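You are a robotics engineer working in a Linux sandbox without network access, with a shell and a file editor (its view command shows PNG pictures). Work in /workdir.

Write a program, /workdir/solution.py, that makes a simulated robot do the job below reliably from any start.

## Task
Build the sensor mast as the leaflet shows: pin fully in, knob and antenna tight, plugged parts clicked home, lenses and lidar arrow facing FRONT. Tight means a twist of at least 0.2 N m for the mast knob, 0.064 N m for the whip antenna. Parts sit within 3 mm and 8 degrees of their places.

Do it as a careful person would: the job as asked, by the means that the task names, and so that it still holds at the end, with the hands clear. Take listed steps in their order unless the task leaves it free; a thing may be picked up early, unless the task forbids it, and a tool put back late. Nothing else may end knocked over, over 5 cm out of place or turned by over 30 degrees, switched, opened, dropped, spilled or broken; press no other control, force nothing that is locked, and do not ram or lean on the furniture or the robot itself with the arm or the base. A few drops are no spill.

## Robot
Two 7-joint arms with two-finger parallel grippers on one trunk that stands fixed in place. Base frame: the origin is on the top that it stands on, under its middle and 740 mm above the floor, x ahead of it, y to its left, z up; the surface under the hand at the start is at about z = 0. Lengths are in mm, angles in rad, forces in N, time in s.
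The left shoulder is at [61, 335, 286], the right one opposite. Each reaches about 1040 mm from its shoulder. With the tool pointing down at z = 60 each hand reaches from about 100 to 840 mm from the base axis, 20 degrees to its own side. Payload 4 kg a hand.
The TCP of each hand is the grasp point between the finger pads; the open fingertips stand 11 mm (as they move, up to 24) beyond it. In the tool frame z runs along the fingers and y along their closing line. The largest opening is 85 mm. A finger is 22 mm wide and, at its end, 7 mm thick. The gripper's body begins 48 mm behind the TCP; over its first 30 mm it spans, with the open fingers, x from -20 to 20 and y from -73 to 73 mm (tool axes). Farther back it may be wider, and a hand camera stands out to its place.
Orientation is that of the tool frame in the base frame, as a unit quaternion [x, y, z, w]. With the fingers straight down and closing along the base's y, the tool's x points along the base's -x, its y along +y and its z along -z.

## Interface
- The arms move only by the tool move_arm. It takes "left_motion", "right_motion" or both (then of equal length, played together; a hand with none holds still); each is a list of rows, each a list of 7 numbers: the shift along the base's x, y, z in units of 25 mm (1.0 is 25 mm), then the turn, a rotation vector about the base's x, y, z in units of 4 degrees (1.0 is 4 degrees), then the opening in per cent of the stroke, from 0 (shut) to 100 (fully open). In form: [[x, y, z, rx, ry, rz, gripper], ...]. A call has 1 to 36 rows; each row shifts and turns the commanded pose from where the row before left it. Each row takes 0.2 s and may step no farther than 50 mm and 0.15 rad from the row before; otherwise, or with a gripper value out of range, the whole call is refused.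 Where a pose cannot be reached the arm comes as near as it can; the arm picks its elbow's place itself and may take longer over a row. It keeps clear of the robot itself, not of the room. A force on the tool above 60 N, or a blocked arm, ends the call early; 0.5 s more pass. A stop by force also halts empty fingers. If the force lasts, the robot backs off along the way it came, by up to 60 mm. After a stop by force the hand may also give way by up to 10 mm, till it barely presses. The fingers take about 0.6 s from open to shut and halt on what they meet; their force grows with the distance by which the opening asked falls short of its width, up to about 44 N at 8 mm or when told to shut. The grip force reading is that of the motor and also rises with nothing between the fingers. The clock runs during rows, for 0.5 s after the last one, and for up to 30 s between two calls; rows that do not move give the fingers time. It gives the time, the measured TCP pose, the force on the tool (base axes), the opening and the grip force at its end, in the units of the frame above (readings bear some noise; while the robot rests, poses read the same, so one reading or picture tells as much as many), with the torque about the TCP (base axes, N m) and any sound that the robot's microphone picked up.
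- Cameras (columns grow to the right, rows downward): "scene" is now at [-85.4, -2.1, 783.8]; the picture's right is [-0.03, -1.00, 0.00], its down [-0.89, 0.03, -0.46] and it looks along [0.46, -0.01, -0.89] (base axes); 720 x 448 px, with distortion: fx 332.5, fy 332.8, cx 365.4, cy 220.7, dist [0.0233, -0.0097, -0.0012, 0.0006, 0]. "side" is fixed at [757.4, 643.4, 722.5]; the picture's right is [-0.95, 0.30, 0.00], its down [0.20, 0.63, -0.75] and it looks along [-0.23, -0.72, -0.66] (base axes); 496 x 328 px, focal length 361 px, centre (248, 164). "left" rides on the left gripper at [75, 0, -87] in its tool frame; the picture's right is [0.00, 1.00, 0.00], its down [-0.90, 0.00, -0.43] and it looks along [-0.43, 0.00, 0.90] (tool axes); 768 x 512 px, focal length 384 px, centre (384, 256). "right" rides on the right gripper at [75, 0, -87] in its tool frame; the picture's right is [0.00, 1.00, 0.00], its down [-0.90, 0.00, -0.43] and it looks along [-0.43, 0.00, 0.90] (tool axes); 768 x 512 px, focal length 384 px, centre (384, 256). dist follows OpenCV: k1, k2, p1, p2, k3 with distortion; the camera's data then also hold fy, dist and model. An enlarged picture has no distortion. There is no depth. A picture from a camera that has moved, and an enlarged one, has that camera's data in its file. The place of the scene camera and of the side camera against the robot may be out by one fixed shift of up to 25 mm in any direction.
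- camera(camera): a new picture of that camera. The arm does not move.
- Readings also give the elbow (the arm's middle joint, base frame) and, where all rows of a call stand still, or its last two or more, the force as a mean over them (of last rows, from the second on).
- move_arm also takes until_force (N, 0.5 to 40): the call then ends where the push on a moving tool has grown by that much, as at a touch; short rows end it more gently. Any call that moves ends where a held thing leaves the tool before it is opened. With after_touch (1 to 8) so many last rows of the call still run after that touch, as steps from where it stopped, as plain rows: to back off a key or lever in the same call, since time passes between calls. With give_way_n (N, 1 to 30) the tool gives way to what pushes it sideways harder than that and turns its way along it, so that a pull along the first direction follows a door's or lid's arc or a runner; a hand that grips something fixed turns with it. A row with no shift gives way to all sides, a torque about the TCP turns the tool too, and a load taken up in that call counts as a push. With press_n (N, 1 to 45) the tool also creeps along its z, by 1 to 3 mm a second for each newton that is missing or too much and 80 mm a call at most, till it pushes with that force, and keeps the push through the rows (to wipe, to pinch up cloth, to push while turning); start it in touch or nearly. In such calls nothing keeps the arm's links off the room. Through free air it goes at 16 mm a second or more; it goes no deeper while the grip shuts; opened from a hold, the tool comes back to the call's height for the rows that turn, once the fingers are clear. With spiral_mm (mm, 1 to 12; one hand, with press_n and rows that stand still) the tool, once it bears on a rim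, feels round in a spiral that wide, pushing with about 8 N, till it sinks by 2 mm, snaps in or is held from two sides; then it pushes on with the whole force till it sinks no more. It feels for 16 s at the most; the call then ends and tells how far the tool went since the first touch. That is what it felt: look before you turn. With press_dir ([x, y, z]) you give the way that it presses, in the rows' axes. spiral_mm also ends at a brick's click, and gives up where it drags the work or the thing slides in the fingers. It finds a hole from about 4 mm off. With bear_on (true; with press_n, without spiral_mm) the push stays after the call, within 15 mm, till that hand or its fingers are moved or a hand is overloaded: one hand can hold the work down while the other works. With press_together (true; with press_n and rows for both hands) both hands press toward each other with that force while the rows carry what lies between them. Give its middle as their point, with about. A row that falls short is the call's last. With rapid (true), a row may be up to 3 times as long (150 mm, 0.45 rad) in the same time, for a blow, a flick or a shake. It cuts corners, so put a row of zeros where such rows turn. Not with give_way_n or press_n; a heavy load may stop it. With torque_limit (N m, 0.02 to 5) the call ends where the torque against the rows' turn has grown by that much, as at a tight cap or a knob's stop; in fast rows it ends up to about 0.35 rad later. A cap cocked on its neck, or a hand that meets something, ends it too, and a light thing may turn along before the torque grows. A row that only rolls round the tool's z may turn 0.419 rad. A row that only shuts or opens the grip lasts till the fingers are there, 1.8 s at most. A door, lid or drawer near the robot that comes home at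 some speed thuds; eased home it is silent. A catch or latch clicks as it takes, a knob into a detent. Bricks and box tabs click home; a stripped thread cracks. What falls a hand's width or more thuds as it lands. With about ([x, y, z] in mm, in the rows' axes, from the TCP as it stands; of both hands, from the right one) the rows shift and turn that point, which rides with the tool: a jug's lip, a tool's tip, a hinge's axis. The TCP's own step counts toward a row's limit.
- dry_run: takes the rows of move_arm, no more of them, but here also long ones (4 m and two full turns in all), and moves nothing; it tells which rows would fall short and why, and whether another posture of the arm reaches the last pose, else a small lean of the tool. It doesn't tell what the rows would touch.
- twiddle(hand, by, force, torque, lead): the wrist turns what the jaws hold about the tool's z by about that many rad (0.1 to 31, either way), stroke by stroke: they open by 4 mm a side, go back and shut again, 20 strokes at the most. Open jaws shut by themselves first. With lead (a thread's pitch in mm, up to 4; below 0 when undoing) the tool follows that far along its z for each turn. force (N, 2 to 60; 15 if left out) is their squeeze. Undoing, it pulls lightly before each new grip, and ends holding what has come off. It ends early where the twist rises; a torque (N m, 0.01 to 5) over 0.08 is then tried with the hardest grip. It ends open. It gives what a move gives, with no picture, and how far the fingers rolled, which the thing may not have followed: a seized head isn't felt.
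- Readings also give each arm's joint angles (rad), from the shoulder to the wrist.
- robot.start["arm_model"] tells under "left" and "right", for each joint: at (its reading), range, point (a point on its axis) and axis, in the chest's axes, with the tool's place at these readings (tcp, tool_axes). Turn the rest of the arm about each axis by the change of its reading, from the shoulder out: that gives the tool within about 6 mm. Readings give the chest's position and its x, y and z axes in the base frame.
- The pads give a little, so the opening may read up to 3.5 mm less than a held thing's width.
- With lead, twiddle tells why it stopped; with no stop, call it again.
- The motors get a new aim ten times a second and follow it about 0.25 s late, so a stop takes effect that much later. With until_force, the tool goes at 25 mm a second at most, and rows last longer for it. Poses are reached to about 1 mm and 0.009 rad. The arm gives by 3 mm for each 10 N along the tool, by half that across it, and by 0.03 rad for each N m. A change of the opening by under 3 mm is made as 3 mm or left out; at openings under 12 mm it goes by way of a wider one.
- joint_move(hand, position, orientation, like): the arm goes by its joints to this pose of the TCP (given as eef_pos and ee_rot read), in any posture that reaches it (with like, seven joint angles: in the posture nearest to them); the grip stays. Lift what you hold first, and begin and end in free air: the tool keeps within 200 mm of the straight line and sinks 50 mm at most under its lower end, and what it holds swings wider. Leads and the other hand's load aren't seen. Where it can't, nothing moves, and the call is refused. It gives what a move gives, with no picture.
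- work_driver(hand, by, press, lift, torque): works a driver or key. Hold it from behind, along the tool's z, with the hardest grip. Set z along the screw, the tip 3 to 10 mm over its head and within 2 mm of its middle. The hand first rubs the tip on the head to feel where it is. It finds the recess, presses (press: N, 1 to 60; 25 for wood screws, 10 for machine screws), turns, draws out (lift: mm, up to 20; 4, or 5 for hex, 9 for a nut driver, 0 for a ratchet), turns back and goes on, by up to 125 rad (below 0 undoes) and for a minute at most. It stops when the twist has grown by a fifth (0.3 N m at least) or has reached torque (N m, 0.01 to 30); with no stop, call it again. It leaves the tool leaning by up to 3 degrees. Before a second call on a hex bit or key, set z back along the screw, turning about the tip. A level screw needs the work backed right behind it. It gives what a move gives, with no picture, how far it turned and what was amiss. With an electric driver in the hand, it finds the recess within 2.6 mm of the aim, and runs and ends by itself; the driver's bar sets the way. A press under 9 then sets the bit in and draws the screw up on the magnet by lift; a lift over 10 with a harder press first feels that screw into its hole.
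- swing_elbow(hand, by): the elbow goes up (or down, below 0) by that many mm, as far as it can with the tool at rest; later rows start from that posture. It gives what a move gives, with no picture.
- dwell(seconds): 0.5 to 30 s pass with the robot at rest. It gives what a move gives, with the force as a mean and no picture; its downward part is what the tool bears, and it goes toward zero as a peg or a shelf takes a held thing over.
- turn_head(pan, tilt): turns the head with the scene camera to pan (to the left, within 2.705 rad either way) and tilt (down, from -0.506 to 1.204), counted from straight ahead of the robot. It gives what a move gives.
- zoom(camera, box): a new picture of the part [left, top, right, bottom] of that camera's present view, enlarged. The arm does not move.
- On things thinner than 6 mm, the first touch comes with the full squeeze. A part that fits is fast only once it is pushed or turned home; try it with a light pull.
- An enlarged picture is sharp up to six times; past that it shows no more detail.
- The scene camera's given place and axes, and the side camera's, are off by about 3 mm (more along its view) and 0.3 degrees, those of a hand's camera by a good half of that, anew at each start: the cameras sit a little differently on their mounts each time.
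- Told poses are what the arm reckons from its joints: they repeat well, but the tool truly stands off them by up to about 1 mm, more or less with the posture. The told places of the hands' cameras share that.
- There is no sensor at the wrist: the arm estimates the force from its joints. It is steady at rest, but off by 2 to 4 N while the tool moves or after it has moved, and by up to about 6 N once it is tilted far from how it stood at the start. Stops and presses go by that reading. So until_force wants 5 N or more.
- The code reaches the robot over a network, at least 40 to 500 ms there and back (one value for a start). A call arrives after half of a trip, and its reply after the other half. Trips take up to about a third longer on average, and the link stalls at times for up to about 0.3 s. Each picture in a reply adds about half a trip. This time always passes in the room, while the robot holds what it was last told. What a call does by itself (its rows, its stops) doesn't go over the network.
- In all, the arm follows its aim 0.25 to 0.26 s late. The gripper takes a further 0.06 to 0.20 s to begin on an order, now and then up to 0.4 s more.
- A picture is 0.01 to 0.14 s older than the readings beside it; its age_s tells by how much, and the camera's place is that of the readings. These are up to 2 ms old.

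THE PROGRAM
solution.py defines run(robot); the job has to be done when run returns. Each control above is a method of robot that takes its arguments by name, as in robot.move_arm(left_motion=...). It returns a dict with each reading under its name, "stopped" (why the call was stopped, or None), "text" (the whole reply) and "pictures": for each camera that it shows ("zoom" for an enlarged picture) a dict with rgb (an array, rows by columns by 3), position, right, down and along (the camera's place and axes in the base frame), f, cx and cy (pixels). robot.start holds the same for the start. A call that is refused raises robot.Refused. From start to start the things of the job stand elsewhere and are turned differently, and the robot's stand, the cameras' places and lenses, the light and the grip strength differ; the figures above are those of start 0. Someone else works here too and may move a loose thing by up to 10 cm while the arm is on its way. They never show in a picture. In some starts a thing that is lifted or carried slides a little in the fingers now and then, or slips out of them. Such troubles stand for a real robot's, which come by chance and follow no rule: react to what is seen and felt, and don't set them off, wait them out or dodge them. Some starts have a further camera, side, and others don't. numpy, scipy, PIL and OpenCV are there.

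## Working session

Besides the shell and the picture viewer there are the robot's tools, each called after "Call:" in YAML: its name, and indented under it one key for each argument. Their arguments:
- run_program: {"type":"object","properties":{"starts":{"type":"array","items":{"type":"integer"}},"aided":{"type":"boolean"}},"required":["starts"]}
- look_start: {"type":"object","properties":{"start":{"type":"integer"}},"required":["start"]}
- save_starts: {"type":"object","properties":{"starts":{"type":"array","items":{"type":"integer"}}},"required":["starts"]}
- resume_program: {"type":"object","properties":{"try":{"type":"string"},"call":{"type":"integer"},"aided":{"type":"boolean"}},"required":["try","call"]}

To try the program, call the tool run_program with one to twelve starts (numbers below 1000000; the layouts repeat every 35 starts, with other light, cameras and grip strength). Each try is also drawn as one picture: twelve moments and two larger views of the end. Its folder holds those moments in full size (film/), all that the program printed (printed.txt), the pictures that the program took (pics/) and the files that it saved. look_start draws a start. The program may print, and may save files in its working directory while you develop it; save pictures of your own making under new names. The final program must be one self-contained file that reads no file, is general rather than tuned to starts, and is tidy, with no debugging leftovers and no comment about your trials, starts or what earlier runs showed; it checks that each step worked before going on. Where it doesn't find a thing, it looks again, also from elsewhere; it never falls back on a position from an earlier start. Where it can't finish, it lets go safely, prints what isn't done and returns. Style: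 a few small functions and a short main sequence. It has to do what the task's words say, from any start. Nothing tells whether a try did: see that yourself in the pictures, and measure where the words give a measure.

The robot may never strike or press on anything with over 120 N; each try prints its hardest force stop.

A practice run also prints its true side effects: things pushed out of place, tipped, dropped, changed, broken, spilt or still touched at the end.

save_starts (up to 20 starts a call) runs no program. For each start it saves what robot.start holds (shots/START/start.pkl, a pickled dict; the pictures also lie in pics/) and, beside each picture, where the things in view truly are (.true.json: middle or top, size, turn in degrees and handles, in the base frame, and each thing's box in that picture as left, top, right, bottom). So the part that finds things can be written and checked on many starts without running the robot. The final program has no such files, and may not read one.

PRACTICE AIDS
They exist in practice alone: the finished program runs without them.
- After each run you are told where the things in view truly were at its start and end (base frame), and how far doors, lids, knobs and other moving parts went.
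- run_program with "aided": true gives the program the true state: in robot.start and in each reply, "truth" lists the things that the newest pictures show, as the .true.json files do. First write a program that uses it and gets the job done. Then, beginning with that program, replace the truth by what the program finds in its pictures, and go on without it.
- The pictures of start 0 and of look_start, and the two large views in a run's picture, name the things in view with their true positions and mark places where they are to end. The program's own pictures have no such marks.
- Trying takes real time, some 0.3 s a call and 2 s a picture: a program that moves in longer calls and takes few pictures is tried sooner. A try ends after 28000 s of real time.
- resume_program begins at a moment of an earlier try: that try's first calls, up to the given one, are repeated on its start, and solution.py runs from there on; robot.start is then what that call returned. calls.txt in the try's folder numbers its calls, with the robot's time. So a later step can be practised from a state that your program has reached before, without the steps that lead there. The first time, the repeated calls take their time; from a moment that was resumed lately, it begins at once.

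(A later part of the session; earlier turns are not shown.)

```bash
cd /workdir; cat src/a_geom.py src/b_shape.py src/c_kit.py
```

```text
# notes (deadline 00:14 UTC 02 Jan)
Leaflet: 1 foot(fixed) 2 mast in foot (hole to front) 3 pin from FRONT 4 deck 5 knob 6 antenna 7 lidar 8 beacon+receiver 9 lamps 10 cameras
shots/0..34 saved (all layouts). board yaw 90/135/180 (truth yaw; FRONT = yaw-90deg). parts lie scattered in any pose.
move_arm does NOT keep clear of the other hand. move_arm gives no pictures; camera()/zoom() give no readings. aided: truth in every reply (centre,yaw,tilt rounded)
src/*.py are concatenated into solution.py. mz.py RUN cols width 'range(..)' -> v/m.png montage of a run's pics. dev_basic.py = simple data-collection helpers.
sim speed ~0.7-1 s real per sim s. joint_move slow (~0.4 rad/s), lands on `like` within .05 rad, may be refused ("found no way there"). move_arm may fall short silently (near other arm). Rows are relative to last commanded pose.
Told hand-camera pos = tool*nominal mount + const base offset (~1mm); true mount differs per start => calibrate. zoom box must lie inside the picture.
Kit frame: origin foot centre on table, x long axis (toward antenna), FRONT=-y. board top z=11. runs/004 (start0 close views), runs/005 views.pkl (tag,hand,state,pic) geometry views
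Gripper (tool frame, w=opening): tip z=11+sqrt(57^2-(w/2-5.5)^2)-43.4; pad y w/2..+6.5, z tip-37.5..tip, x+-11; backing to w/2+13.5 from tip-6.5, x+-8; knuckle z tip-38..-56 y to w/2+32 x+-13.5;
 coupler (w/2+25,tip-50)->(w85:63,-88; w51:62,-77; w0:56,-64) r7; inner link x+-19.5 z-35..-83; palm z=-49; base r38 z-100..-150; box x-55..-30 z-83..-120 y+-17; cam x65..97 z-82..-113 y+-12; module x..78 z-135..-170 y+-46
Rests (kit frame, rails 30x9 z11..21): (+-310,-100),(+-225,-100) dy9.6; beacon (190,-15) 10.5; receiver (290,85) 12.6; lidar (175,80) 46 long 10.7; pin (120,-75) 32x8 to z29,(120,-116) 30x8 to 19; mast stand 44x44 (-135,-100); knob home (-135,-35); antenna (290,-10); deck centre (-238,78); board centre (0,-5) 720x320; table front edge ~25mm beyond board
"""Builds the sensor mast: finds each part with the hand cameras, plans a grip and fits it."""
import contextlib
import itertools
from dataclasses import dataclass
from functools import cached_property, lru_cache, reduce

import cv2
import numpy as np
from scipy.spatial import ConvexHull
from scipy.spatial.transform import Rotation

# ------------------------------------------------------------------ poses (4 x 4, mm)

X, Y, Z = np.eye(3)
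DEG = np.pi / 180


def pose(rotation=np.eye(3), position=(0, 0, 0)):
    out = np.zeros(np.broadcast_shapes(np.shape(rotation)[:-2], np.shape(position)[:-1]) + (4, 4))
    out[..., :3, :3], out[..., :3, 3], out[..., 3, 3] = rotation, position, 1
    return out


def shift(vector):
    return pose(position=vector)


def over(x, y, z=0):
    return shift([x, y, z])


def turn(axis, degrees):
    return pose(Rotation.from_rotvec(np.multiply.outer(np.multiply(degrees, DEG), axis)).as_matrix())


def inverse(a):
    return np.linalg.inv(a)


def carry(a, points):
    return points @ np.swapaxes(a[..., :3, :3], -1, -2) + a[..., None, :3, 3]


def place(a):
    return a[..., :3, 3]


def length(vectors):
    return np.sqrt(np.sum(np.square(vectors), axis=-1))


def unit(vectors):
    return vectors / np.maximum(length(vectors), 1e-9)[..., None]


def between(points, low, high):
    inside = (points > low) & (points < high)
    return inside[..., 0] & inside[..., 1] & inside[..., -1]


def gap(a, b):
    """The shift and the turn, in base axes, that lead from pose a to pose b."""
    spin = b[..., :3, :3] @ np.swapaxes(a[..., :3, :3], -1, -2)
    spin = Rotation.from_matrix(spin.reshape(-1, 3, 3)).as_rotvec().reshape(spin.shape[:-1])
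    return np.concatenate([place(b) - place(a), spin], axis=-1)


def nudge(a, step):
    """Pose a after a shift and, if the step has one, a turn about its own origin, both in base axes."""
    if step.shape[-1] == 3:
        return shift(step) @ a
    return pose(Rotation.from_rotvec(step[..., 3:]).as_matrix() @ a[..., :3, :3], place(a) + step[..., :3])


def product(*poses):
    """Every chain of one pose from each of the given sets."""
    return reduce(lambda a, b: (a.reshape(-1, 1, 4, 4) @ b).reshape(-1, 4, 4), poses)


def grid(xs, ys, z=0):
    return np.stack(np.broadcast_arrays(*np.meshgrid(xs, ys), z), -1).astype(float)


LEANS = turn(Z, np.arange(120) * 137.508) @ turn(Y, np.arccos(np.linspace(1, -1, 120)) / DEG)
DIRECTIONS = LEANS[:, :3, 2]


# ------------------------------------------------------------------ shapes

def ring(z, half_x, half_y=None, radius=0):
    """The outline of a rounded rectangle at height z, or of a circle where one size is given."""
    steps = np.linspace(0, 90, 7 if half_y is None else 5 if radius else 1)
    if half_y is None:
        half_y = radius = half_x
    angles = np.add.outer([0, 90, 180, 270], steps).ravel() * DEG
    corners = np.repeat([[1, 1], [-1, 1], [-1, -1], [1, -1]], len(steps), 0) * [half_x - radius, half_y - radius]
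    return np.c_[corners + radius * np.c_[np.cos(angles), np.sin(angles)], np.full(len(angles), z)]


def solid(paint, *rings, at=np.eye(4)):
    """A convex piece that spans the given rings."""
    return paint, ConvexHull(carry(at, np.vstack([ring(*sizes) for sizes in rings])))


def prism(paint, low, high, *sizes, at=np.eye(4)):
    return solid(paint, (low, *sizes), (high, *sizes), at=at)


def mouth(at, *sizes):
    """The rim of a hole, as edges: start, end and the normals on their two sides."""
    rim = carry(at, ring(0, *sizes))
    return np.stack(np.broadcast_arrays(rim, np.roll(rim, -1, 0), at[:3, 2], at[:3, 2]), 1)


def hull_edges(hull):
    face, corner = np.nonzero(hull.neighbors > np.arange(hull.nsimplex)[:, None])
    ends = [hull.points[hull.simplices[face, (corner + k) % 3]] for k in (1, 2)]
    edges = np.stack([*ends, hull.equations[face, :3], hull.equations[hull.neighbors[face, corner], :3]], 1)
    return edges[length(edges[:, 2] - edges[:, 3]) > 0.01]


def edge_samples(edges, spacing):
    """Points spread evenly along edges, each with its edge's direction and two normals."""
    run = np.r_[0, np.cumsum(length(edges[:, 1] - edges[:, 0]))]
    where = np.interp(np.arange(0.1, run[-1], spacing), run, np.arange(len(run)))
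    start, end, left, right = np.swapaxes(edges[where.astype(int)], 0, 1)
    return np.stack([start + (end - start) * (where % 1)[:, None], unit(end - start), left, right], 1)


def hull_skin(hull, spacing):
    """Points spread evenly over a convex piece, with their normals."""
    a, b, c = np.swapaxes(hull.points[hull.simplices], 0, 1)
    area = np.cumsum(length(np.cross(b - a, c - a))) / 2
    index = np.arange(max(4, int(area[-1] / spacing ** 2))) + 0.5
    face = np.searchsorted(area, index / len(index) * area[-1])
    u, v = np.sqrt(index * 0.7549 % 1)[:, None], (index * 0.5698 % 1)[:, None]
    return a[face] * (1 - u) + b[face] * u * (1 - v) + c[face] * u * v, hull.equations[face, :3]


class Shape:
    """Convex pieces and hole mouths, with sample points on their skin and along their edges."""

    def __init__(self, solids, mouths=(), spacing=2.5):
        self.pieces = [(np.unique(hull.equations.round(5), axis=0), hull.min_bound, hull.max_bound)
                       for _, hull in solids]
        self.corners = np.vstack([hull.points for _, hull in solids])
        self.middle = (self.corners.min(0) + self.corners.max(0)) / 2
        self.radius = length(self.corners - self.middle).max()
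        self.solids, self.spacing = solids, spacing

        skins = [hull_skin(hull, spacing) for _, hull in solids]
        paints = np.concatenate([[paint] * len(points) for (paint, _), (points, _) in zip(solids, skins)])
        points, normals = (np.vstack(column) for column in zip(*skins))
        outside = self.distance(points + 0.05 * normals) > 0
        self.skin, self.normals, self.paints = points[outside], normals[outside], paints[outside]

        creases = edge_samples(np.vstack([hull_edges(hull) for _, hull in solids]), spacing / 2)
        self.edges = np.vstack([creases[self.distance(creases[:, 0]) > -0.05]]
                               + [edge_samples(rims, spacing / 3) for rims in mouths])
        self.sunk = np.maximum(0, -self.distance(self.edges[:, 0]))

    def distance(self, points, within=40):
        """About how far points lie outside the shape: negative inside it, and `within` at the most."""
        out = np.full(len(points), float(within))
        index = np.flatnonzero(between(points, self.corners.min(0) - within, self.corners.max(0) + within))
        points = points[index]
        for faces, low, high in self.pieces:
            near = between(points, low - within, high + within)
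            if near.any():
                by_faces = (faces[:, :3] @ points[near].T + faces[:, 3:]).max(0)
                by_box = length(points[near] - np.clip(points[near], low, high))
                by_both = np.where(by_box > 0, np.maximum(by_faces, by_box), by_faces)
                out[index[near]] = np.minimum(out[index[near]], by_both)
        return out

    def hides(self, eye, points):
        """Which points the shape hides from the eye; a piece never hides what lies within it."""
        hidden = np.zeros(len(points), bool)
        for faces, _, _ in self.pieces:
            here, there = faces[:, :3] @ points.T + faces[:, 3:] + 0.03, faces[:, :3] @ eye[:, None] + faces[:, 3:]
            crossing = here / (here - there + 1e-12)
            enters = np.where(here > 0, np.where(there < 0, crossing, 2), 0).max(0)
            leaves = np.where((here <= 0) & (there > 0), crossing, 1).min(0)
            hidden |= (enters > 0) & (enters < leaves)
        return hidden

    def edges_seen(self, eye):
        """Points and directions of the outline, the creases and the rims that an eye sees."""
        points, along, left, right = np.swapaxes(self.edges, 0, 1)
        sight = unit(eye - points)
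        a, b, bend = np.sum(sight * left, 1), np.sum(sight * right, 1), np.sum(left * right, 1)
        seen = np.flatnonzero((a * b < 0) | (np.maximum(a, b) > 0.15) & ((bend < 0.8) | (bend > 0.99999)))
        seen = seen[~self.hides(eye, points[seen] + 1.5 * self.sunk[seen, None] * left[seen])]
        return points[seen], along[seen]

    @cached_property
    def rough(self):
        return Shape(self.solids, spacing=2 * self.spacing)

    @cached_property
    def lies(self):
        """The ways in which the shape can rest on a level top, with its middle over the origin."""
        faces = ConvexHull(self.corners - self.middle).equations
        faces = faces[np.argsort(-faces[:, 3])]
        faces = faces[~np.triu(faces[:, :3] @ faces[:, :3].T > 0.97, 1).any(0)]
        spins = [Rotation.align_vectors([-Z], [face[:3]])[0].as_matrix() for face in faces]
        return pose(spins, -faces[:, 3:] * Z) @ shift(-self.middle)

    @cached_property
    def uncovered(self):
        eyes = self.middle + (250 + 2 * self.radius) * DIRECTIONS
        return np.array([~self.hides(eye, self.skin) | (self.normals @ (eye - self.middle) < 0) for eye in eyes])

    def skin_seen(self, eyes):
        """The solid angle under which each eye sees each skin point."""
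        sights = unit(eyes - self.middle)
        spread = sights * np.square(self.spacing / length(eyes - self.middle))[:, None]
        return np.maximum(0, np.float32(spread @ self.normals.T)) * self.uncovered[np.argmax(sights @ DIRECTIONS.T, 1)]


# ------------------------------------------------------------------ the kit and the gripper
# Each part has its origin where it seats, z up and its front toward -y. The kit's origin lies on
# the table under the middle of the foot.

BOARD_PAINT, MAT, WOOD, BLACK, GREY, WHITE, STEEL, BRASS, YELLOW, ORANGE, RED, GREEN, BLUE, GLASS, PAPER = range(15)
BOARD_TOP, FOOT_TOP, PIN_HEIGHT, SOCKET_TOP, DECK_TOP = 11, 26, 42, 61, 114


def facing(y, z):
    return over(0, y, z) @ turn(X, 90)


def peg(paint, *sizes, at=np.eye(4)):
    return solid(paint, (0, *sizes), (-5.3, *sizes), (-7.5, *np.subtract(sizes, 1)), at=at)


def rails(x, y, half_length, apart):
    return [prism(WOOD, BOARD_TOP, 20, half_length, 4.5, at=over(x, y + side)) for side in (-apart, apart)]


MAST_STAND = over(-135, -100, BOARD_TOP)
BOARD = Shape([prism(BOARD_PAINT, 0, BOARD_TOP, 359, 159, 12, at=over(0, -5))], spacing=24)
LABEL = Shape([prism(WHITE, 0, BOARD_TOP, 55, 10, at=over(0, -152))], spacing=24)
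RESTS = Shape([rail for x in (-310, -225, 225, 310) for rail in rails(x, -100, 15, 9.5)]
              + rails(190, -15, 15, 10.5) + rails(290, 85, 15, 12.5) + rails(175, 80, 23, 10.5)
              + [prism(WOOD, BOARD_TOP, 29, 4.5, 45, at=over(x, 78)) for x in (-298, -178)]
              + [prism(STEEL, BOARD_TOP, 20, 3, at=over(x, y)) for x, y in ((290, -10), (-135, -35))]
              + [prism(WOOD, BOARD_TOP, 29, 16, 4, at=over(120, -75)),
                 prism(WOOD, BOARD_TOP, 19, 15, 4, at=over(120, -116)),
                 prism(WOOD, 0, 10, 22, 22, at=MAST_STAND)], spacing=6)
FOOT = Shape([prism(GREY, 13.5, FOOT_TOP, 69.8, 59.8, 11.5), prism(GREY, FOOT_TOP, SOCKET_TOP, 18.9, 18.9),
              prism(WHITE, FOOT_TOP, FOOT_TOP + 0.1, 18.2, 7.2, at=over(36, -34))],
             [mouth(over(0, 0, SOCKET_TOP), 14.6, 14.6), mouth(over(0, 0, SOCKET_TOP - 1.8), 12.7, 12.7),
              mouth(facing(-18.9, PIN_HEIGHT), 5)], 4)
FOOT_ON_BOARD = Shape(FOOT.solids + [prism(BOARD_PAINT, 10, BOARD_TOP, 100, 95)], spacing=7)
LEAFLET = Shape([prism(PAPER, 2, 303, 210, 2, at=over(0, -95) @ turn(X, -30)), prism(PAPER, 0, 4, 150, 95),
                 *[(PAPER, ConvexHull([[x + side, y, z] for side in (-2, 2) for y, z in ((-90, 0), (90, 0), (20, 190))]))
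                   for x in (-110, 110)]], spacing=20)
LEAFLET_SHADE = Shape([prism(PAPER, 0, 30, 235, 150, at=over(0, 50))], spacing=90)
MAST_HOLE = facing(-12.3, 16)
MAST = Shape([solid(STEEL, (0, 11.4, 11.4), (1.5, 12.3, 12.3), (80, 12.3, 12.3)),
              solid(STEEL, (80, 3.8), (108.5, 3.8), (110, 3))],
             [mouth(turn(Z, side) @ MAST_HOLE, 4.5) for side in (0, 180)], 3.5)
PIN = Shape([prism(RED, 0, 19.7, 8.2), solid(STEEL, (0, 2.6), (-39, 2.6), (-43.3, 1.7))], spacing=2)
DECK = Shape([prism(WHITE, -4, 0, 106, 60, 12.5, at=over(0, 14)), prism(WHITE, 0, 12, 15.8),
              prism(GREY, -18, -4, 18, 18), prism(BRASS, 0, 2, 6, at=over(88, 54)),
              prism(STEEL, 2, 11.5, 2.6, at=over(88, 54))],
             [mouth(over(x, y, -0.7), *sizes) for x, y, *sizes in (
                 (-82, -27, 10.2, 4.1), (82, -27, 10.2, 4.1), (-40, -29, 5.2, 4.1), (40, -29, 5.2, 4.1),
                 (-74, 42, 7.2, 7.2), (52, 30, 5.1), (-14, 47, 4.1), (14, 47, 2.7))]
             + [mouth(over(0, 0, 11.7), 4.2)], 6)
KNOB = Shape([prism(BRASS, 0, 11, 8.5), prism(BLUE, 11, 24, 14.6)], [mouth(over(0, 0, 23), 4.2)], 2.2)
ANTENNA = Shape([prism(BRASS, 0, 12.5, 8.2), solid(BLACK, (12.5, 8.3), (36, 8.3), (41.6, 4.1)),
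                 solid(BLACK, (41.6, 4.1), (69.8, 3.5), (72.3, 2))])
LIDAR = Shape([prism(GREY, 0, 15.2, 23.9), prism(BLACK, 15.2, 36, 22.4), solid(GREY, (36, 23.5), (40.6, 23.5), (42, 17)),
               peg(STEEL, 4, at=over(-14, 0)), peg(STEEL, 2.5, at=over(14, 0)),
               (WHITE, ConvexHull([[x, y, z] for x, y in ((-9, 4), (9, 4), (0, -17)) for z in (42, 42.1)]))],
              spacing=3.2)
BEACON = Shape([peg(BLACK, 4.8), prism(BLACK, 0, 12, 11.3),
                solid(ORANGE, (12, 10.9), (31, 10.9), (36.6, 8.9), (40, 4.9))], spacing=2.2)
RECEIVER = Shape([peg(BLACK, 7, 7), prism(GREEN, 0, 14, 21, 21, 8.4), prism(GREEN, 14, 18, 17, 17, 8.3)], spacing=3)
LAMP = Shape([peg(BLACK, 5, 4), prism(YELLOW, 0, 28, 10.9, 9.9, 3), prism(STEEL, 0, 5.2, 9.2, at=facing(-9.9, 16))],
             spacing=2.2)
CAMERA = Shape([peg(BLACK, 10, 4), prism(BLACK, 0, 34, 18, 13, 4), prism(BLACK, 0, 13, 10, at=facing(-13, 18)),
                prism(STEEL, 7.7, 9.5, 10.7, at=facing(-13, 18)), prism(GLASS, 13, 13.1, 7.8, at=facing(-13, 18))],
               spacing=2.8)


@dataclass(eq=False)
class Kind:
    """A kind of part: how it is spotted, gripped, set down and fitted."""
    name: str
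    shape: Shape
    marks: tuple  # the paints by which it is spotted
    blot: float  # the radius of the patch that they show
    twins: int  # how many turns about its z look the same and fit the same
    pinches: list  # middle, closing line and width of each place where it can be held
    soles: tuple  # the sides on which it may be set down
    heights: tuple = (25,)  # about how far over the table its patch may lie
    depth: float = 7.5  # how far it goes into its seat
    pitch: float = 0  # of its thread
    torque: float = 0  # with which it is tightened
    run_down: float = 0  # about how many rad it takes to screw it on
    clicks: bool = False
    flat_sides: bool = False

    @cached_property
    def heart(self):
        return self.shape.skin[np.isin(self.shape.paints, self.marks)].mean(0)

    @cached_property
    def turns(self):
        return turn(Z, np.arange(self.twins) * 360 / self.twins)


def all_round(z, width):
    return [(z * Z, spin[:3, 0], width) for spin in turn(Z, np.arange(0, 180, 15))]


ROUND = 24
KINDS = {kind.name: kind for kind in (
    Kind("deck", DECK, (WHITE,), 58, 1, all_round(6, 32), (-Z,), depth=40),
    Kind("pin", PIN, (RED,), 9, ROUND, [(15 * Z, X, 17), (21 * Z, X, 17)], (Y,), depth=43),
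    Kind("knob", KNOB, (BLUE,), 13, ROUND, [(17 * Z, X, 29)], (-Z, Y),
         depth=10, pitch=1.25, torque=0.32, run_down=38),
    Kind("beacon", BEACON, (ORANGE,), 12, ROUND, [(20 * Z, X, 22)], (Y,), clicks=True),
    Kind("receiver", RECEIVER, (GREEN,), 20, 4, [(8 * Z, X, 42)], (-Z, Y), clicks=True, flat_sides=True),
    Kind("lamp", LAMP, (YELLOW,), 12, 1, [(17 * Z, X, 22), (17 * Z - 2.5 * Y, Y, 25), (10.3 * Z, Z, 35.5)],
         (Y, X, -X), clicks=True, flat_sides=True),
    Kind("lidar", LIDAR, (GREY, WHITE), 24, 1, all_round(17, 48), (-Z, Y), heights=(50,)),
    Kind("camera", CAMERA, (BLACK,), 17, 1, [(19 * Z, X, 36), (19.5 * Z - 6.5 * Y, Y, 39), (13.3 * Z, Z, 41.5)],
         (-Z, Y, X, -X), heights=(35,), clicks=True, flat_sides=True),
    Kind("antenna", ANTENNA, (BLACK,), 8, ROUND, [(25 * Z, X, 16.5)], (-Z,), (18, 42),
         depth=9.5, pitch=1, torque=0.12, run_down=19),
    Kind("mast", MAST, (STEEL,), 12, 2, [(66 * Z, X, 25), (66 * Z, Y, 25)], (-Z, X, Y), (32, 93), 35))}

PIN_SEAT = facing(-19.2, PIN_HEIGHT)
# The leaflet's steps in their order: the part, what takes it, and its seat there.
STEPS = [("mast", "foot", over(0, 0, FOOT_TOP)), ("pin", "foot", PIN_SEAT), ("deck", "foot", over(0, 0, DECK_TOP)),
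         ("knob", "deck", over(0, 0, 12)), ("antenna", "deck", over(88, 54, 2)), ("lidar", "deck", over(0, 47)),
         ("beacon", "deck", over(52, 30)), ("receiver", "deck", over(-74, 42)),
         ("lamp", "deck", over(-40, -29)), ("lamp", "deck", over(40, -29)),
         ("camera", "deck", over(-82, -27)), ("camera", "deck", over(82, -27))]

FULL_OPENING = 85.2
TRUNK = Shape([prism(GREY, 0, 345, 55, at=over(60, y)) for y in (-330, 330)]
              + [prism(GREY, 0, 140, 54), prism(GREY, 60, 850, 75, 45, at=over(-90, 0))], spacing=80)
TRUNK_SHADE = Shape([prism(GREY, 0, 200, 80, at=over(60, y)) for y in (-330, 330)], spacing=90)
MOUNT = pose(np.transpose([[0, 1, 0], [-0.9028, 0, -0.4301], [-0.4301, 0, 0.9028]]), [75, 0, -87.2])
PALM = Shape([solid(BLACK, (-49, 20, 22), (-80, 20, 42), (-100, 20, 40)), prism(BLACK, -170, -100, 39),
              prism(BLACK, -120, -83, 13, 17, at=over(-43, 0)), prism(BLACK, -115, -82, 28, 13, at=over(69, 0)),
              prism(BLACK, -170, -135, 22, 46, at=over(57, 0))], spacing=14)


def tip(opening):
    """How far the fingertips stand beyond the TCP."""
    return np.sqrt(57 ** 2 - (opening / 2 - 5.5) ** 2) - 32.3


def pads(opening):
    outline = [*ring(0, 10.85, 18.65, 5)[:10, :2], (-10.85, -18.65), (10.85, -18.65)]
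    return [(BLACK, ConvexHull([[x, side * (opening / 2 + y), z + tip(opening) - 18.6] for x, z in outline
                                for y in layer])) for side in (-1, 1) for layer in ((0, 1.4), (1.4, 6.5))]


@lru_cache(64)
def fingers(opening):
    """The pads, their backs and the links that carry them."""
    y, z = opening / 2, tip(opening)
    plates = ((8, [(y + 6, z - 6), (y + 13.5, z - 8), (y + 13.5, z - 40), (y + 6, z - 40)]),
              (14, [(y + 2, z - 38), (y + 30, z - 44), (64 + y / 7, -62 - y * 0.65), (30, -85), (y + 2, z - 50)]),
              (19.5, [(y * 0.7, z - 58), (y * 0.7 + 16, z - 58), (22, -83), (5, -83)]))
    return Shape(pads(opening) + [(BLACK, ConvexHull([[x, side * a, b] for x in (-half, half) for a, b in outline]))
                                  for half, outline in plates for side in (-1, 1)], spacing=11)
```

```bash
cd /workdir; cat src/d_chain.py src/e_fit.py src/f_sight.py
```

```text
# ------------------------------------------------------------------ arm kinematics

class Chain:
    """Forward and inverse kinematics of one arm, for many postures at once."""

    SWIVELS = np.array([0, -0.35, 0.35, -0.75, 0.75])

    def __init__(self, model, chest):
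        self.low, self.high = np.transpose(model["range"])
        self.points = carry(chest, np.array(model["point"]))
        self.axes = unit(np.array(model["axis"]) @ chest[:3, :3].T)
        self.tool = chest @ pose(Rotation.from_matrix(np.transpose(model["tool_axes"])).as_matrix(), model["tcp"])
        self.tool, self.points, self.axes = (a[0] for a in self.forward(-np.array([model["at"]])))
        self.signs = np.sign(self.axes.sum(axis=1))

    def forward(self, angles):
        """Tool poses, joint places and joint axes."""
        at = np.tile(np.eye(4), (len(angles), 1, 1))
        points, axes = [], []
        for point, axis, angle in zip(self.points, self.axes, angles.T):
            points.append(at[:, :3, :3] @ point + place(at))
            axes.append(at[:, :3, :3] @ axis)
            spin = Rotation.from_rotvec(np.outer(angle, axis)).as_matrix()
            at = at @ pose(spin, point - spin @ point)
        return at @ self.tool, np.stack(points, 1), np.stack(axes, 1)

    def solve(self, targets, angles, rounds=8):
        """The postures nearest to the given ones, and which of them reach their targets."""
        scale = np.array([1, 1, 1, 300, 300, 300.0])
        for _ in range(rounds):
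            tool, points, axes = self.forward(angles)
            miss = gap(tool, targets) * scale
            jac = np.concatenate([np.cross(axes, place(tool)[:, None] - points), axes], axis=2) * scale
            step = jac @ np.linalg.solve(np.swapaxes(jac, 1, 2) @ jac + 60 * np.eye(6), miss[..., None])
            angles = angles + np.clip(step[..., 0], -0.3, 0.3)
        return angles, (length(miss) < 1) & (self.slack(angles) > 0.06)

    def slack(self, angles):
        return np.minimum(angles - self.low, self.high - angles).min(axis=-1)

    def postures(self, targets):
        """Elbow-up postures for the targets, and the number of the target that each reaches."""
        shoulder, elbow, wrist = self.points[[1, 3, 5], 2]
        upper, fore = elbow - shoulder, wrist - elbow
        which, swivel, flip = (a.ravel() for a in np.meshgrid(range(len(targets)), self.SWIVELS, [0, 1]))
        goal = targets[which]
        reach = place(goal) - goal[:, :3, 2] * (self.tool[2, 3] - wrist) - [*self.points[0, :2], shoulder]
        span = np.clip(length(reach), 200, upper + fore - 2)
        bend = np.arccos((span ** 2 - upper ** 2 - fore ** 2) / (2 * upper * fore))
        lean = np.arccos(unit(reach)[:, 2]) - np.arcsin(fore * np.sin(bend) / span)
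        arm = (Rotation.from_rotvec(unit(reach) * swivel[:, None])
               * Rotation.from_euler("ZY", np.c_[np.arctan2(reach[:, 1], reach[:, 0]), lean]))
        hand = ((arm * Rotation.from_rotvec(np.outer(bend, Y))).inv()
                * Rotation.from_matrix(goal[:, :3, :3] @ self.tool[:3, :3].T))
        first, last = arm.as_euler("ZYZ"), hand.as_euler("ZYZ")
        for three, other in ((first, np.abs(first[:, 2]) > 2), (last, flip == 1)):
            three[other] = three[other] * [1, -1, 1] - np.pi * np.sign(three[other]) * [1, 0, 1]
        angles, good = self.solve(goal, np.c_[first, bend, last] * self.signs)
        return angles[good], which[good]

    def strain(self, angles):
        """How awkward postures are: near a joint's end, stretched, straight in the wrist, low in the elbow."""
        elbow = self.forward(angles)[1][:, 3, 2]
        return (4 * np.maximum(0, 0.45 - self.slack(angles)) + 2 * np.maximum(0, 0.75 - angles[:, 3])
                + 3 * np.maximum(0, 0.4 - np.abs(angles[:, 5])) + 0.3 * (angles[:, 5] < 0)
                + np.maximum(0, 620 - elbow) / 300)


# ------------------------------------------------------------------ fitting shapes to pictures

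# Each paint as normal spreads of log(red / green), log(green / blue) and log(green): means, then widths.
PAINTS = {
    BOARD_PAINT: [(0.2, 0.32, 4.95, 0.035, 0.045, 0.18), (0.22, 0.33, 4.7, 0.04, 0.055, 0.28)],
    MAT: [(-0.2, 0.27, 5.0, 0.045, 0.045, 0.18), (-0.19, 0.28, 4.75, 0.055, 0.055, 0.28)],
    WOOD: [(0.22, 0.4, 5.1, 0.05, 0.06, 0.3)],
    BLACK: [(0.05, 0.1, 4.35, 0.04, 0.045, 0.25), (0.08, 0.2, 3.8, 0.1, 0.11, 0.22)],
    GREY: [(0.02, 0.08, 4.75, 0.035, 0.04, 0.22), (0.07, 0.14, 4.4, 0.07, 0.07, 0.3)],
    WHITE: [(0.04, 0.11, 5.42, 0.03, 0.045, 0.12), (0.05, 0.12, 5.25, 0.03, 0.045, 0.16)],
    STEEL: [(0.06, 0.13, 5.15, 0.05, 0.07, 0.28), (0.17, 0.28, 4.8, 0.08, 0.1, 0.3)],
    BRASS: [(0.38, 0.75, 4.4, 0.08, 0.15, 0.3), (0.17, 0.45, 5.15, 0.07, 0.17, 0.25)],
    YELLOW: [(0.24, 1.3, 4.95, 0.08, 0.3, 0.32), (0.08, 0.65, 5.45, 0.07, 0.35, 0.13)],
    ORANGE: [(0.64, 1.5, 4.7, 0.07, 0.4, 0.28), (0.48, 0.7, 4.9, 0.1, 0.25, 0.25)],
    RED: [(1.05, 0.17, 4.25, 0.24, 0.07, 0.36)],
    GREEN: [(-0.76, 0.61, 4.85, 0.09, 0.06, 0.32), (-0.48, 0.47, 5.15, 0.12, 0.07, 0.18)],
    BLUE: [(-0.26, -0.27, 4.75, 0.09, 0.1, 0.36)],
    GLASS: [(-0.25, -0.42, 4.1, 0.09, 0.18, 0.3), (-0.12, -0.1, 4.2, 0.09, 0.12, 0.35)],
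    PAPER: [(0.05, 0.12, 5.25, 0.03, 0.045, 0.18), (0.04, 0.11, 4.7, 0.06, 0.06, 0.4)]}


class View:
    """A picture, the pose of its camera and the things (shape, pose) that may stand in its way."""

    def __init__(self, picture, camera, screens=(), hand=None):
        self.rgb, self.focal, self.hand = picture["rgb"], picture["f"], hand
        self.centre = np.array([picture["cx"], picture["cy"]]) - 0.5
        self.camera, self.screens = camera, list(screens)
        self.logs = cv2.GaussianBlur(np.log(self.rgb + np.float32(12)), (0, 0), 1.1)
        self.reset()

    def reset(self, known=()):
        """Frees every second pixel for searches, but for those of the screens and of known things."""
        self.free = np.pad(np.ones_like(self.rgb[2:-2:2, 2:-2:2, 0]), 1)
        for shape, at in [*self.screens, *known]:
            self.blank(shape, at)

    @cached_property
    def slopes(self):
        across, down = (cv2.Sobel(self.logs, -1, *order) / 8 for order in ((1, 0), (0, 1)))
        return np.dstack([(across * across).sum(2), (across * down).sum(2), (down * down).sum(2)])

    @cached_property
    def likeness(self):
        """For each paint and every second pixel: from -1 (looks like the table) to 1 (looks like that paint)."""
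        red, green, blue = np.moveaxis(self.logs[::2, ::2], 2, 0)
        colour = np.stack([red - green, green - blue, green])
        chance = np.array([np.mean([np.exp(-0.5 * np.square((colour - spread[:3]) / spread[3:]).sum(0))
                                    / spread[3:].prod() for spread in np.float32(PAINTS[paint])[..., None, None]], 0)
                           for paint in sorted(PAINTS)])
        rest = np.tensordot([0.5, 0.35, 0.15], chance[:3], 1) + 0.03 * chance[3:].max(0) + 0.02
        return np.float32(np.clip(np.log(chance / rest + 1e-9) / 3, -1, 1))

    def blank(self, shape, at):
        """Leaves the pixels of a known thing out of all further searches."""
        for _, hull in shape.solids:
            outline = cv2.convexHull(np.int32(self.project(carry(at, hull.points)) / 2 + 0.5))
            cv2.fillConvexPoly(self.free, outline, 0)
            cv2.polylines(self.free, [outline], True, 0, int(2.5 * self.scale(place(at))) + 1)

    def pixels(self, points, poses=np.eye(4)[None]):
        """Where the points fall in `free`, as flat indices, when each of the poses carries them."""
        lens = np.c_[np.diag([self.focal, self.focal, 0])[:, :2], [*self.centre + 1, 2], np.zeros(3)]
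        chains = np.swapaxes(lens @ inverse(self.camera) @ poses, 0, 1).astype(np.float32, order="C")
        across, down, depth = chains @ np.float32(np.c_[points, np.ones(len(points))].T)
        depth, (rows, columns) = np.maximum(depth, 1), self.free.shape
        return np.int32(np.clip(down / depth, 0, rows - 1)) * columns + np.int32(np.clip(across / depth, 0, columns - 1))

    def project(self, points):
        local = (points - place(self.camera)) @ self.camera[:3, :3]
        return local[..., :2] / np.maximum(local[..., 2:], 1) * self.focal + self.centre

    def scale(self, point):
        """Pixels for each mm at a point."""
        return self.focal / max((point - place(self.camera)) @ self.camera[:3, 2], 30)

    def sees(self, points):
        seen = between(self.project(points), 3, np.array(self.rgb.shape[1::-1]) - 4)
        for shape, at in self.screens:
            back = inverse(at)
            eye, local = place(back @ self.camera), carry(back, points)
            near = seen & (length(np.cross(unit(local - eye), shape.middle - eye)) < shape.radius)
            if near.any():
                seen[near] = ~shape.hides(eye, local[near]) & (shape.distance(local[near], 1) > -1)
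        return seen


def sample(image, pixels):
    return cv2.remap(image, pixels.astype(np.float32), None, cv2.INTER_LINEAR)


def edge_pull(shape, at, view, reach):
    """How the picture's edges within about `reach` mm pull on a shape: the normal equations for a
    step of its pose, and how well each of its visible edge points is matched."""
    points, along = shape.edges_seen(place(inverse(at) @ view.camera))
    points, along = carry(at, points), along @ at[:3, :3].T
    seen = view.sees(points)
    if seen.sum() < 8:
        return np.zeros((6, 6)), np.zeros(6), np.zeros(1)
    points, along, scale = points[seen], along[seen], view.scale(points[seen].mean(0))
    pixels = view.project(points)
    normal = unit(view.project(points + 0.1 * along) - pixels)[:, ::-1] * [1, -1]
    spread = max(reach * scale, 1.0)
    offsets = np.arange(-int(2.5 * spread) - 2, int(2.5 * spread) + 3)
    xx, xy, yy = np.moveaxis(sample(view.slopes, pixels[:, None] + normal[:, None] * offsets[:, None]), 2, 0)
    energy = xx * normal[:, :1] ** 2 + 2 * xy * normal[:, :1] * normal[:, 1:] + yy * normal[:, 1:] ** 2
    slope = np.sqrt(np.maximum(4 * energy - 3 * (xx + yy), 0))
    before, peak, after = slope[:, :-2], slope[:, 1:-1], slope[:, 2:]
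    where = offsets[1:-1] + np.clip((after - before) / np.maximum(4 * peak - 2 * before - 2 * after, 1e-9), -1, 1)
    weight = ((peak > before) & (peak >= after)) * peak ** 3 / (peak ** 3 + 0.022 ** 3)
    weight = weight * np.exp(-0.5 * (where / spread) ** 2)
    total = weight.sum(1)
    miss = (weight * where).sum(1) / (total + 1e-9) / scale
    pull = np.stack([np.sum((view.project(points + 0.1 * axis) - pixels) * normal, 1) for axis in (X, Y, Z)], 1)
    jac = np.c_[pull, np.cross(points - place(at), pull)] * 10 / scale
    trust = total / (total + 0.15) / (0.3 + reach) ** 2
    return jac.T @ (jac * trust[:, None]), jac.T @ (trust * miss), weight.max(1)


def adjust(shape, at, views, links, doubt, reach):
    """Finds unknowns of the given doubt that bring the shape onto the edges of all views; each view's
    link turns the unknowns into a step of the pose. Gives them and how well each edge point matches."""
    unknowns, prior = np.zeros(len(doubt)), np.diag(1 / np.square(doubt))
    for now in [*np.geomspace(reach, 0.25, int(4 * np.log2(reach / 0.25)) + 2), 0.25]:
        pulls = [edge_pull(shape, nudge(at, link @ unknowns), view, now) for view, link in zip(views, links)]
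        matrix = prior + sum(link.T @ pull[0] @ link for pull, link in zip(pulls, links))
        vector = sum(link.T @ pull[1] for pull, link in zip(pulls, links)) - prior @ unknowns
        unknowns += np.linalg.solve(matrix, vector)
    return unknowns, np.concatenate([pull[2] for pull in pulls])


def fit(shape, at, views, reach=2.0, doubt=(5, 5, 5, 0.2, 0.2, 0.2), axes=np.eye(3)):
    """Refines a pose whose doubt is given along `axes`; each further view may itself be a little off."""
    links = [np.c_[np.kron(np.eye(2), axes), np.kron(own[1:], np.eye(6, 3))] for own in np.eye(len(views))]
    unknowns, matches = adjust(shape, at, views, links, np.r_[doubt, [0.4] * 3 * (len(views) - 1)], reach)
    return nudge(at, np.mean(links, 0) @ unknowns), matches


# ------------------------------------------------------------------ recognising things

ON_TABLE = (9, 9, 0.01, 1e-5, 1e-5, 0.1)  # the doubt about a thing that stands level at a known height
GOOD_MATCH = 0.4


def paint_score(shape, poses, views):
    """For each pose, the area that the shape explains better than the table does, and its whole area."""
    total, back = np.zeros((2, len(poses))), inverse(poses)
    for view in views:
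        pixels = view.pixels(shape.skin, poses)
        likeness = view.likeness.take(pixels + shape.paints * view.free.size) * view.free.take(pixels)
        area = shape.skin_seen(place(back @ view.camera))
        total += [np.sum(area * likeness, 1), area.sum(1)]
    return total


def distinct(poses, twins):
    """Which poses differ from all those before them."""
    z_alike, x_alike = (poses[:, :3, axis] @ poses[:, :3, axis].T for axis in (2, 0))
    x_alike = np.abs(np.sin(np.arccos(np.clip(x_alike, -1, 1)) * twins / 2)) < 0.13 * twins
    near = length(place(poses)[:, None] - place(poses)) < 10
    return ~np.triu((z_alike > 0.97) & x_alike & near, 1).any(0)


def storey(height):
    """About the height of what lies under a thing: the table or the mounted deck."""
    return np.where(height > 100, DECK_TOP - 5, 0)


def search(shape, poses, views, wobble, twins=1, effort=300):
    """Lets the best of the given poses climb to where the shape's paints suit the views; best first."""
    dice, pivot = np.random.default_rng(0), shift(shape.middle)
    scores = np.concatenate([paint_score(shape.rough, batch, views)[0]
                             for batch in np.array_split(poses, len(poses) // 2000 + 1)])
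    for keep, size in zip(np.geomspace(effort / 2, effort / 20, 14).astype(int), np.geomspace(1, 0.12, 14)):
        poses = poses[np.argsort(-scores)[:2 * keep]]
        poses = poses[distinct(poses, twins)][:keep]
        brood = 3 * effort // len(poses)
        steps = dice.normal(size=(len(poses) * brood, 6)) * wobble * size
        steps[::brood] = 0
        trials = nudge(np.repeat(poses @ pivot, brood, 0), steps) @ inverse(pivot)
        if wobble[2]:
            lowest = trials[:, 2, 3] + (trials[:, 2, :3] @ shape.corners.T).min(1)
            trials[:, 2, 3] += np.clip(lowest, storey(lowest) - 1, storey(lowest) + FOOT_TOP) - lowest
        scores = paint_score(shape, trials, views)[0]
        best = scores.reshape(-1, brood).argmax(1) + np.arange(len(poses)) * brood
        poses, scores = trials[best], scores[best]
    poses = poses[np.argsort(-scores)]
    return poses[distinct(poses, twins)]


def best_of(shape, poses, views):
    """The pose that suits the paints and edges of the views best, and the share of its edges that match."""
    matches = [np.concatenate([edge_pull(shape, at, view, 0.25)[2] for view in views]) for at in poses]
    explained, whole = paint_score(shape, np.array(poses), views)
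    edges = np.array([np.sum(match - 0.3) for match in matches]) / max(map(len, matches))
    best = np.argmax(explained / whole.max() + 1.5 * edges)
    return poses[best], matches[best].mean()


def best_fit(shape, poses, views, **options):
    return best_of(shape, [fit(shape, at, views, **options)[0] for at in poses], views)


def settle(shape, at, match, views):
    """Takes a part that seems to lean only a little as level, where the views bear that out as well."""
    up, pivot = at[2, :3], shift(shape.middle)
    lean = pose(Rotation.align_vectors([up], [up * (np.repeat([length(up[:2]), abs(up[2])], [2, 1]) > 0.13)])[0].as_matrix())
    flat, matches = fit(shape, at @ pivot @ lean @ inverse(pivot), views, 1.5, (3, 3, 3, 1e-4, 1e-4, 0.1))
    return (flat, matches.mean()) if matches.mean() > 0.92 * match else (at, match)


def cross_hole(at, views):
    """Above 0 where the views show the mast's hole as this pose has it, below 0 where on the other faces."""
    total, span = 0, np.arange(-3, 3.1, 0.5)
    for view, (sign, face) in itertools.product(views, zip((1, -1, 1, -1), at @ turn(Z, [0, 90, 180, 270]) @ MAST_HOLE)):
        points = carry(face, grid(span, span + 1, 0.3).reshape(-1, 3))
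        squareness = unit(place(view.camera) - place(face)) @ face[:3, 2]
        if squareness > 0.15 and view.sees(points).all():
            contrast = sample(view.logs[..., 1], view.project(points).reshape(len(span), -1, 2)).std(1).mean()
            total += sign * squareness * np.log(contrast / 0.035 + 0.1)
    return total


def spots(kind, views, kit, heights):
    """Where on the table the views show a blot of the kind's paints, and how clearly; the clearest first."""
    found = []
    for height in heights:
        points = carry(kit, grid(np.arange(-520, 560, 3), np.arange(-230, 300, 3), height))
        marked, free = 0, np.float32(0.3)
        for view in views:
            pixels = view.pixels(points.reshape(-1, 3)).reshape(points.shape[:2])
            marked += (np.maximum(view.likeness[list(kind.marks)].max(0), 0) * view.free).take(pixels)
            free += view.free.take(pixels)
        inner, outer = (np.divide(*(cv2.GaussianBlur(image, (0, 0), kind.blot * size) for image in (marked, free)))
                        for size in (0.2, 0.55))
        blots = inner - 1.3 * outer
        peaks = (blots == cv2.dilate(blots, np.ones((int(kind.blot) | 1,) * 2))) & (blots > 0.12)
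        found += zip(blots[peaks], points[peaks])
    return sorted(found, key=lambda spot: -spot[0])


def guesses(kind, spot, views, effort=300):
    """The poses in which a part may rest on a level top at the spot."""
    poses = product(turn(Z, np.arange(0, 360, 15)), kind.shape.lies)
    poses[:, :3, 3] += (spot - place(poses @ shift(kind.heart))) * [1, 1, 0] + (storey(spot[2]) + 8) * Z
    return search(kind.shape, poses, views, [*[kind.shape.radius / 8] * 3, 0, 0, 0.15], kind.twins, effort)


def evidence(shape, at, views):
    """How well the views bear a pose out, by its paints, by its edges and by bare table around it."""
    total, count = 0, 0.7
    for view in views:
        seen = view.free.take(view.pixels(shape.rough.skin, at[None])).mean()
        explained, whole = paint_score(shape, at[None], [view])[:, 0]
        total, count = total + explained / whole + 2 * seen * (edge_pull(shape, at, view, 1.5)[2].mean() - 0.3), count + seen
    return total / count


def locate(kind, views, kit, ruled_out, upstairs):
    """The rough pose of the likeliest part of a kind in views of the whole table, or None."""
    found = [(1, kit @ MAST_STAND)] if kind.shape is MAST else []
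    heights = [*kind.heights, *[kind.heights[0] + DECK_TOP - BOARD_TOP] * upstairs]
    for clearness, spot in spots(kind, views, kit, heights)[:4 + len(ruled_out)]:
        near = [view for view in views if view.free.take(view.pixels(spot[None]))]
        if near:
            found.append((clearness, best_fit(kind.shape, guesses(kind, spot, near, 100)[:2], near)[0]))
    merits = [2 * clearness + evidence(kind.shape, at, views) - sum(length(place(at) - point) < 40 for point in ruled_out)
              for clearness, at in found]
    return found[np.argmax(merits)][1] if max(merits, default=0) > 0.7 else None


def recognise(kind, rough, views):
    """The pose of a part in close views, and the share of its edges that they bear out."""
    shape, heart = kind.shape, shift(kind.heart)
    resting = guesses(kind, place(rough @ heart), views)
    tumbled = product(shift(place(resting[0] @ heart)), LEANS, turn(Z, np.arange(0, 360 / kind.twins, 20)))
    tumbled = search(shape, tumbled @ inverse(heart), views, np.repeat([shape.radius / 8, 0.15], 3), kind.twins)
    at, _ = best_fit(shape, [rough, *resting[:4], *tumbled[:4]], views)
    flips = at @ heart @ pose(Rotation.create_group("O").as_matrix()) @ inverse(heart)
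    flips = search(shape, flips, views, np.repeat([shape.radius / 8, 0], 3), kind.twins, 160)
    at, match = settle(shape, *best_fit(shape, [at, *flips[:6]], views), views)
    return at @ turn(Z, 90 * (shape is MAST and cross_hole(at, views) < 0)), match


def find_standing(shape, views, pitch):
    """The likeliest poses of a large thing that stands upright somewhere on the table."""
    places = shift(grid(np.arange(50, 900, pitch), np.arange(-600, 600, pitch)))
    poses = product(places, turn(Z, np.arange(0, 360, 20)))
    return search(shape, poses, views, [pitch / 3, pitch / 3, 0, 0, 0, 0.1], effort=200)


def find_again(shape, at, views, reach):
    """The pose of a level thing that may have been pushed some way."""
    span = np.arange(-120, 121, 20)
    poses = product(at, shift(grid(span, span)), turn(Z, [-20, 0, 20]))
    rough = search(shape, poses, views, [7, 7, 0, 0, 0, 0.1], effort=100)[0]
    return best_fit(shape, [at, rough], views, reach=reach, doubt=ON_TABLE)[0]
```

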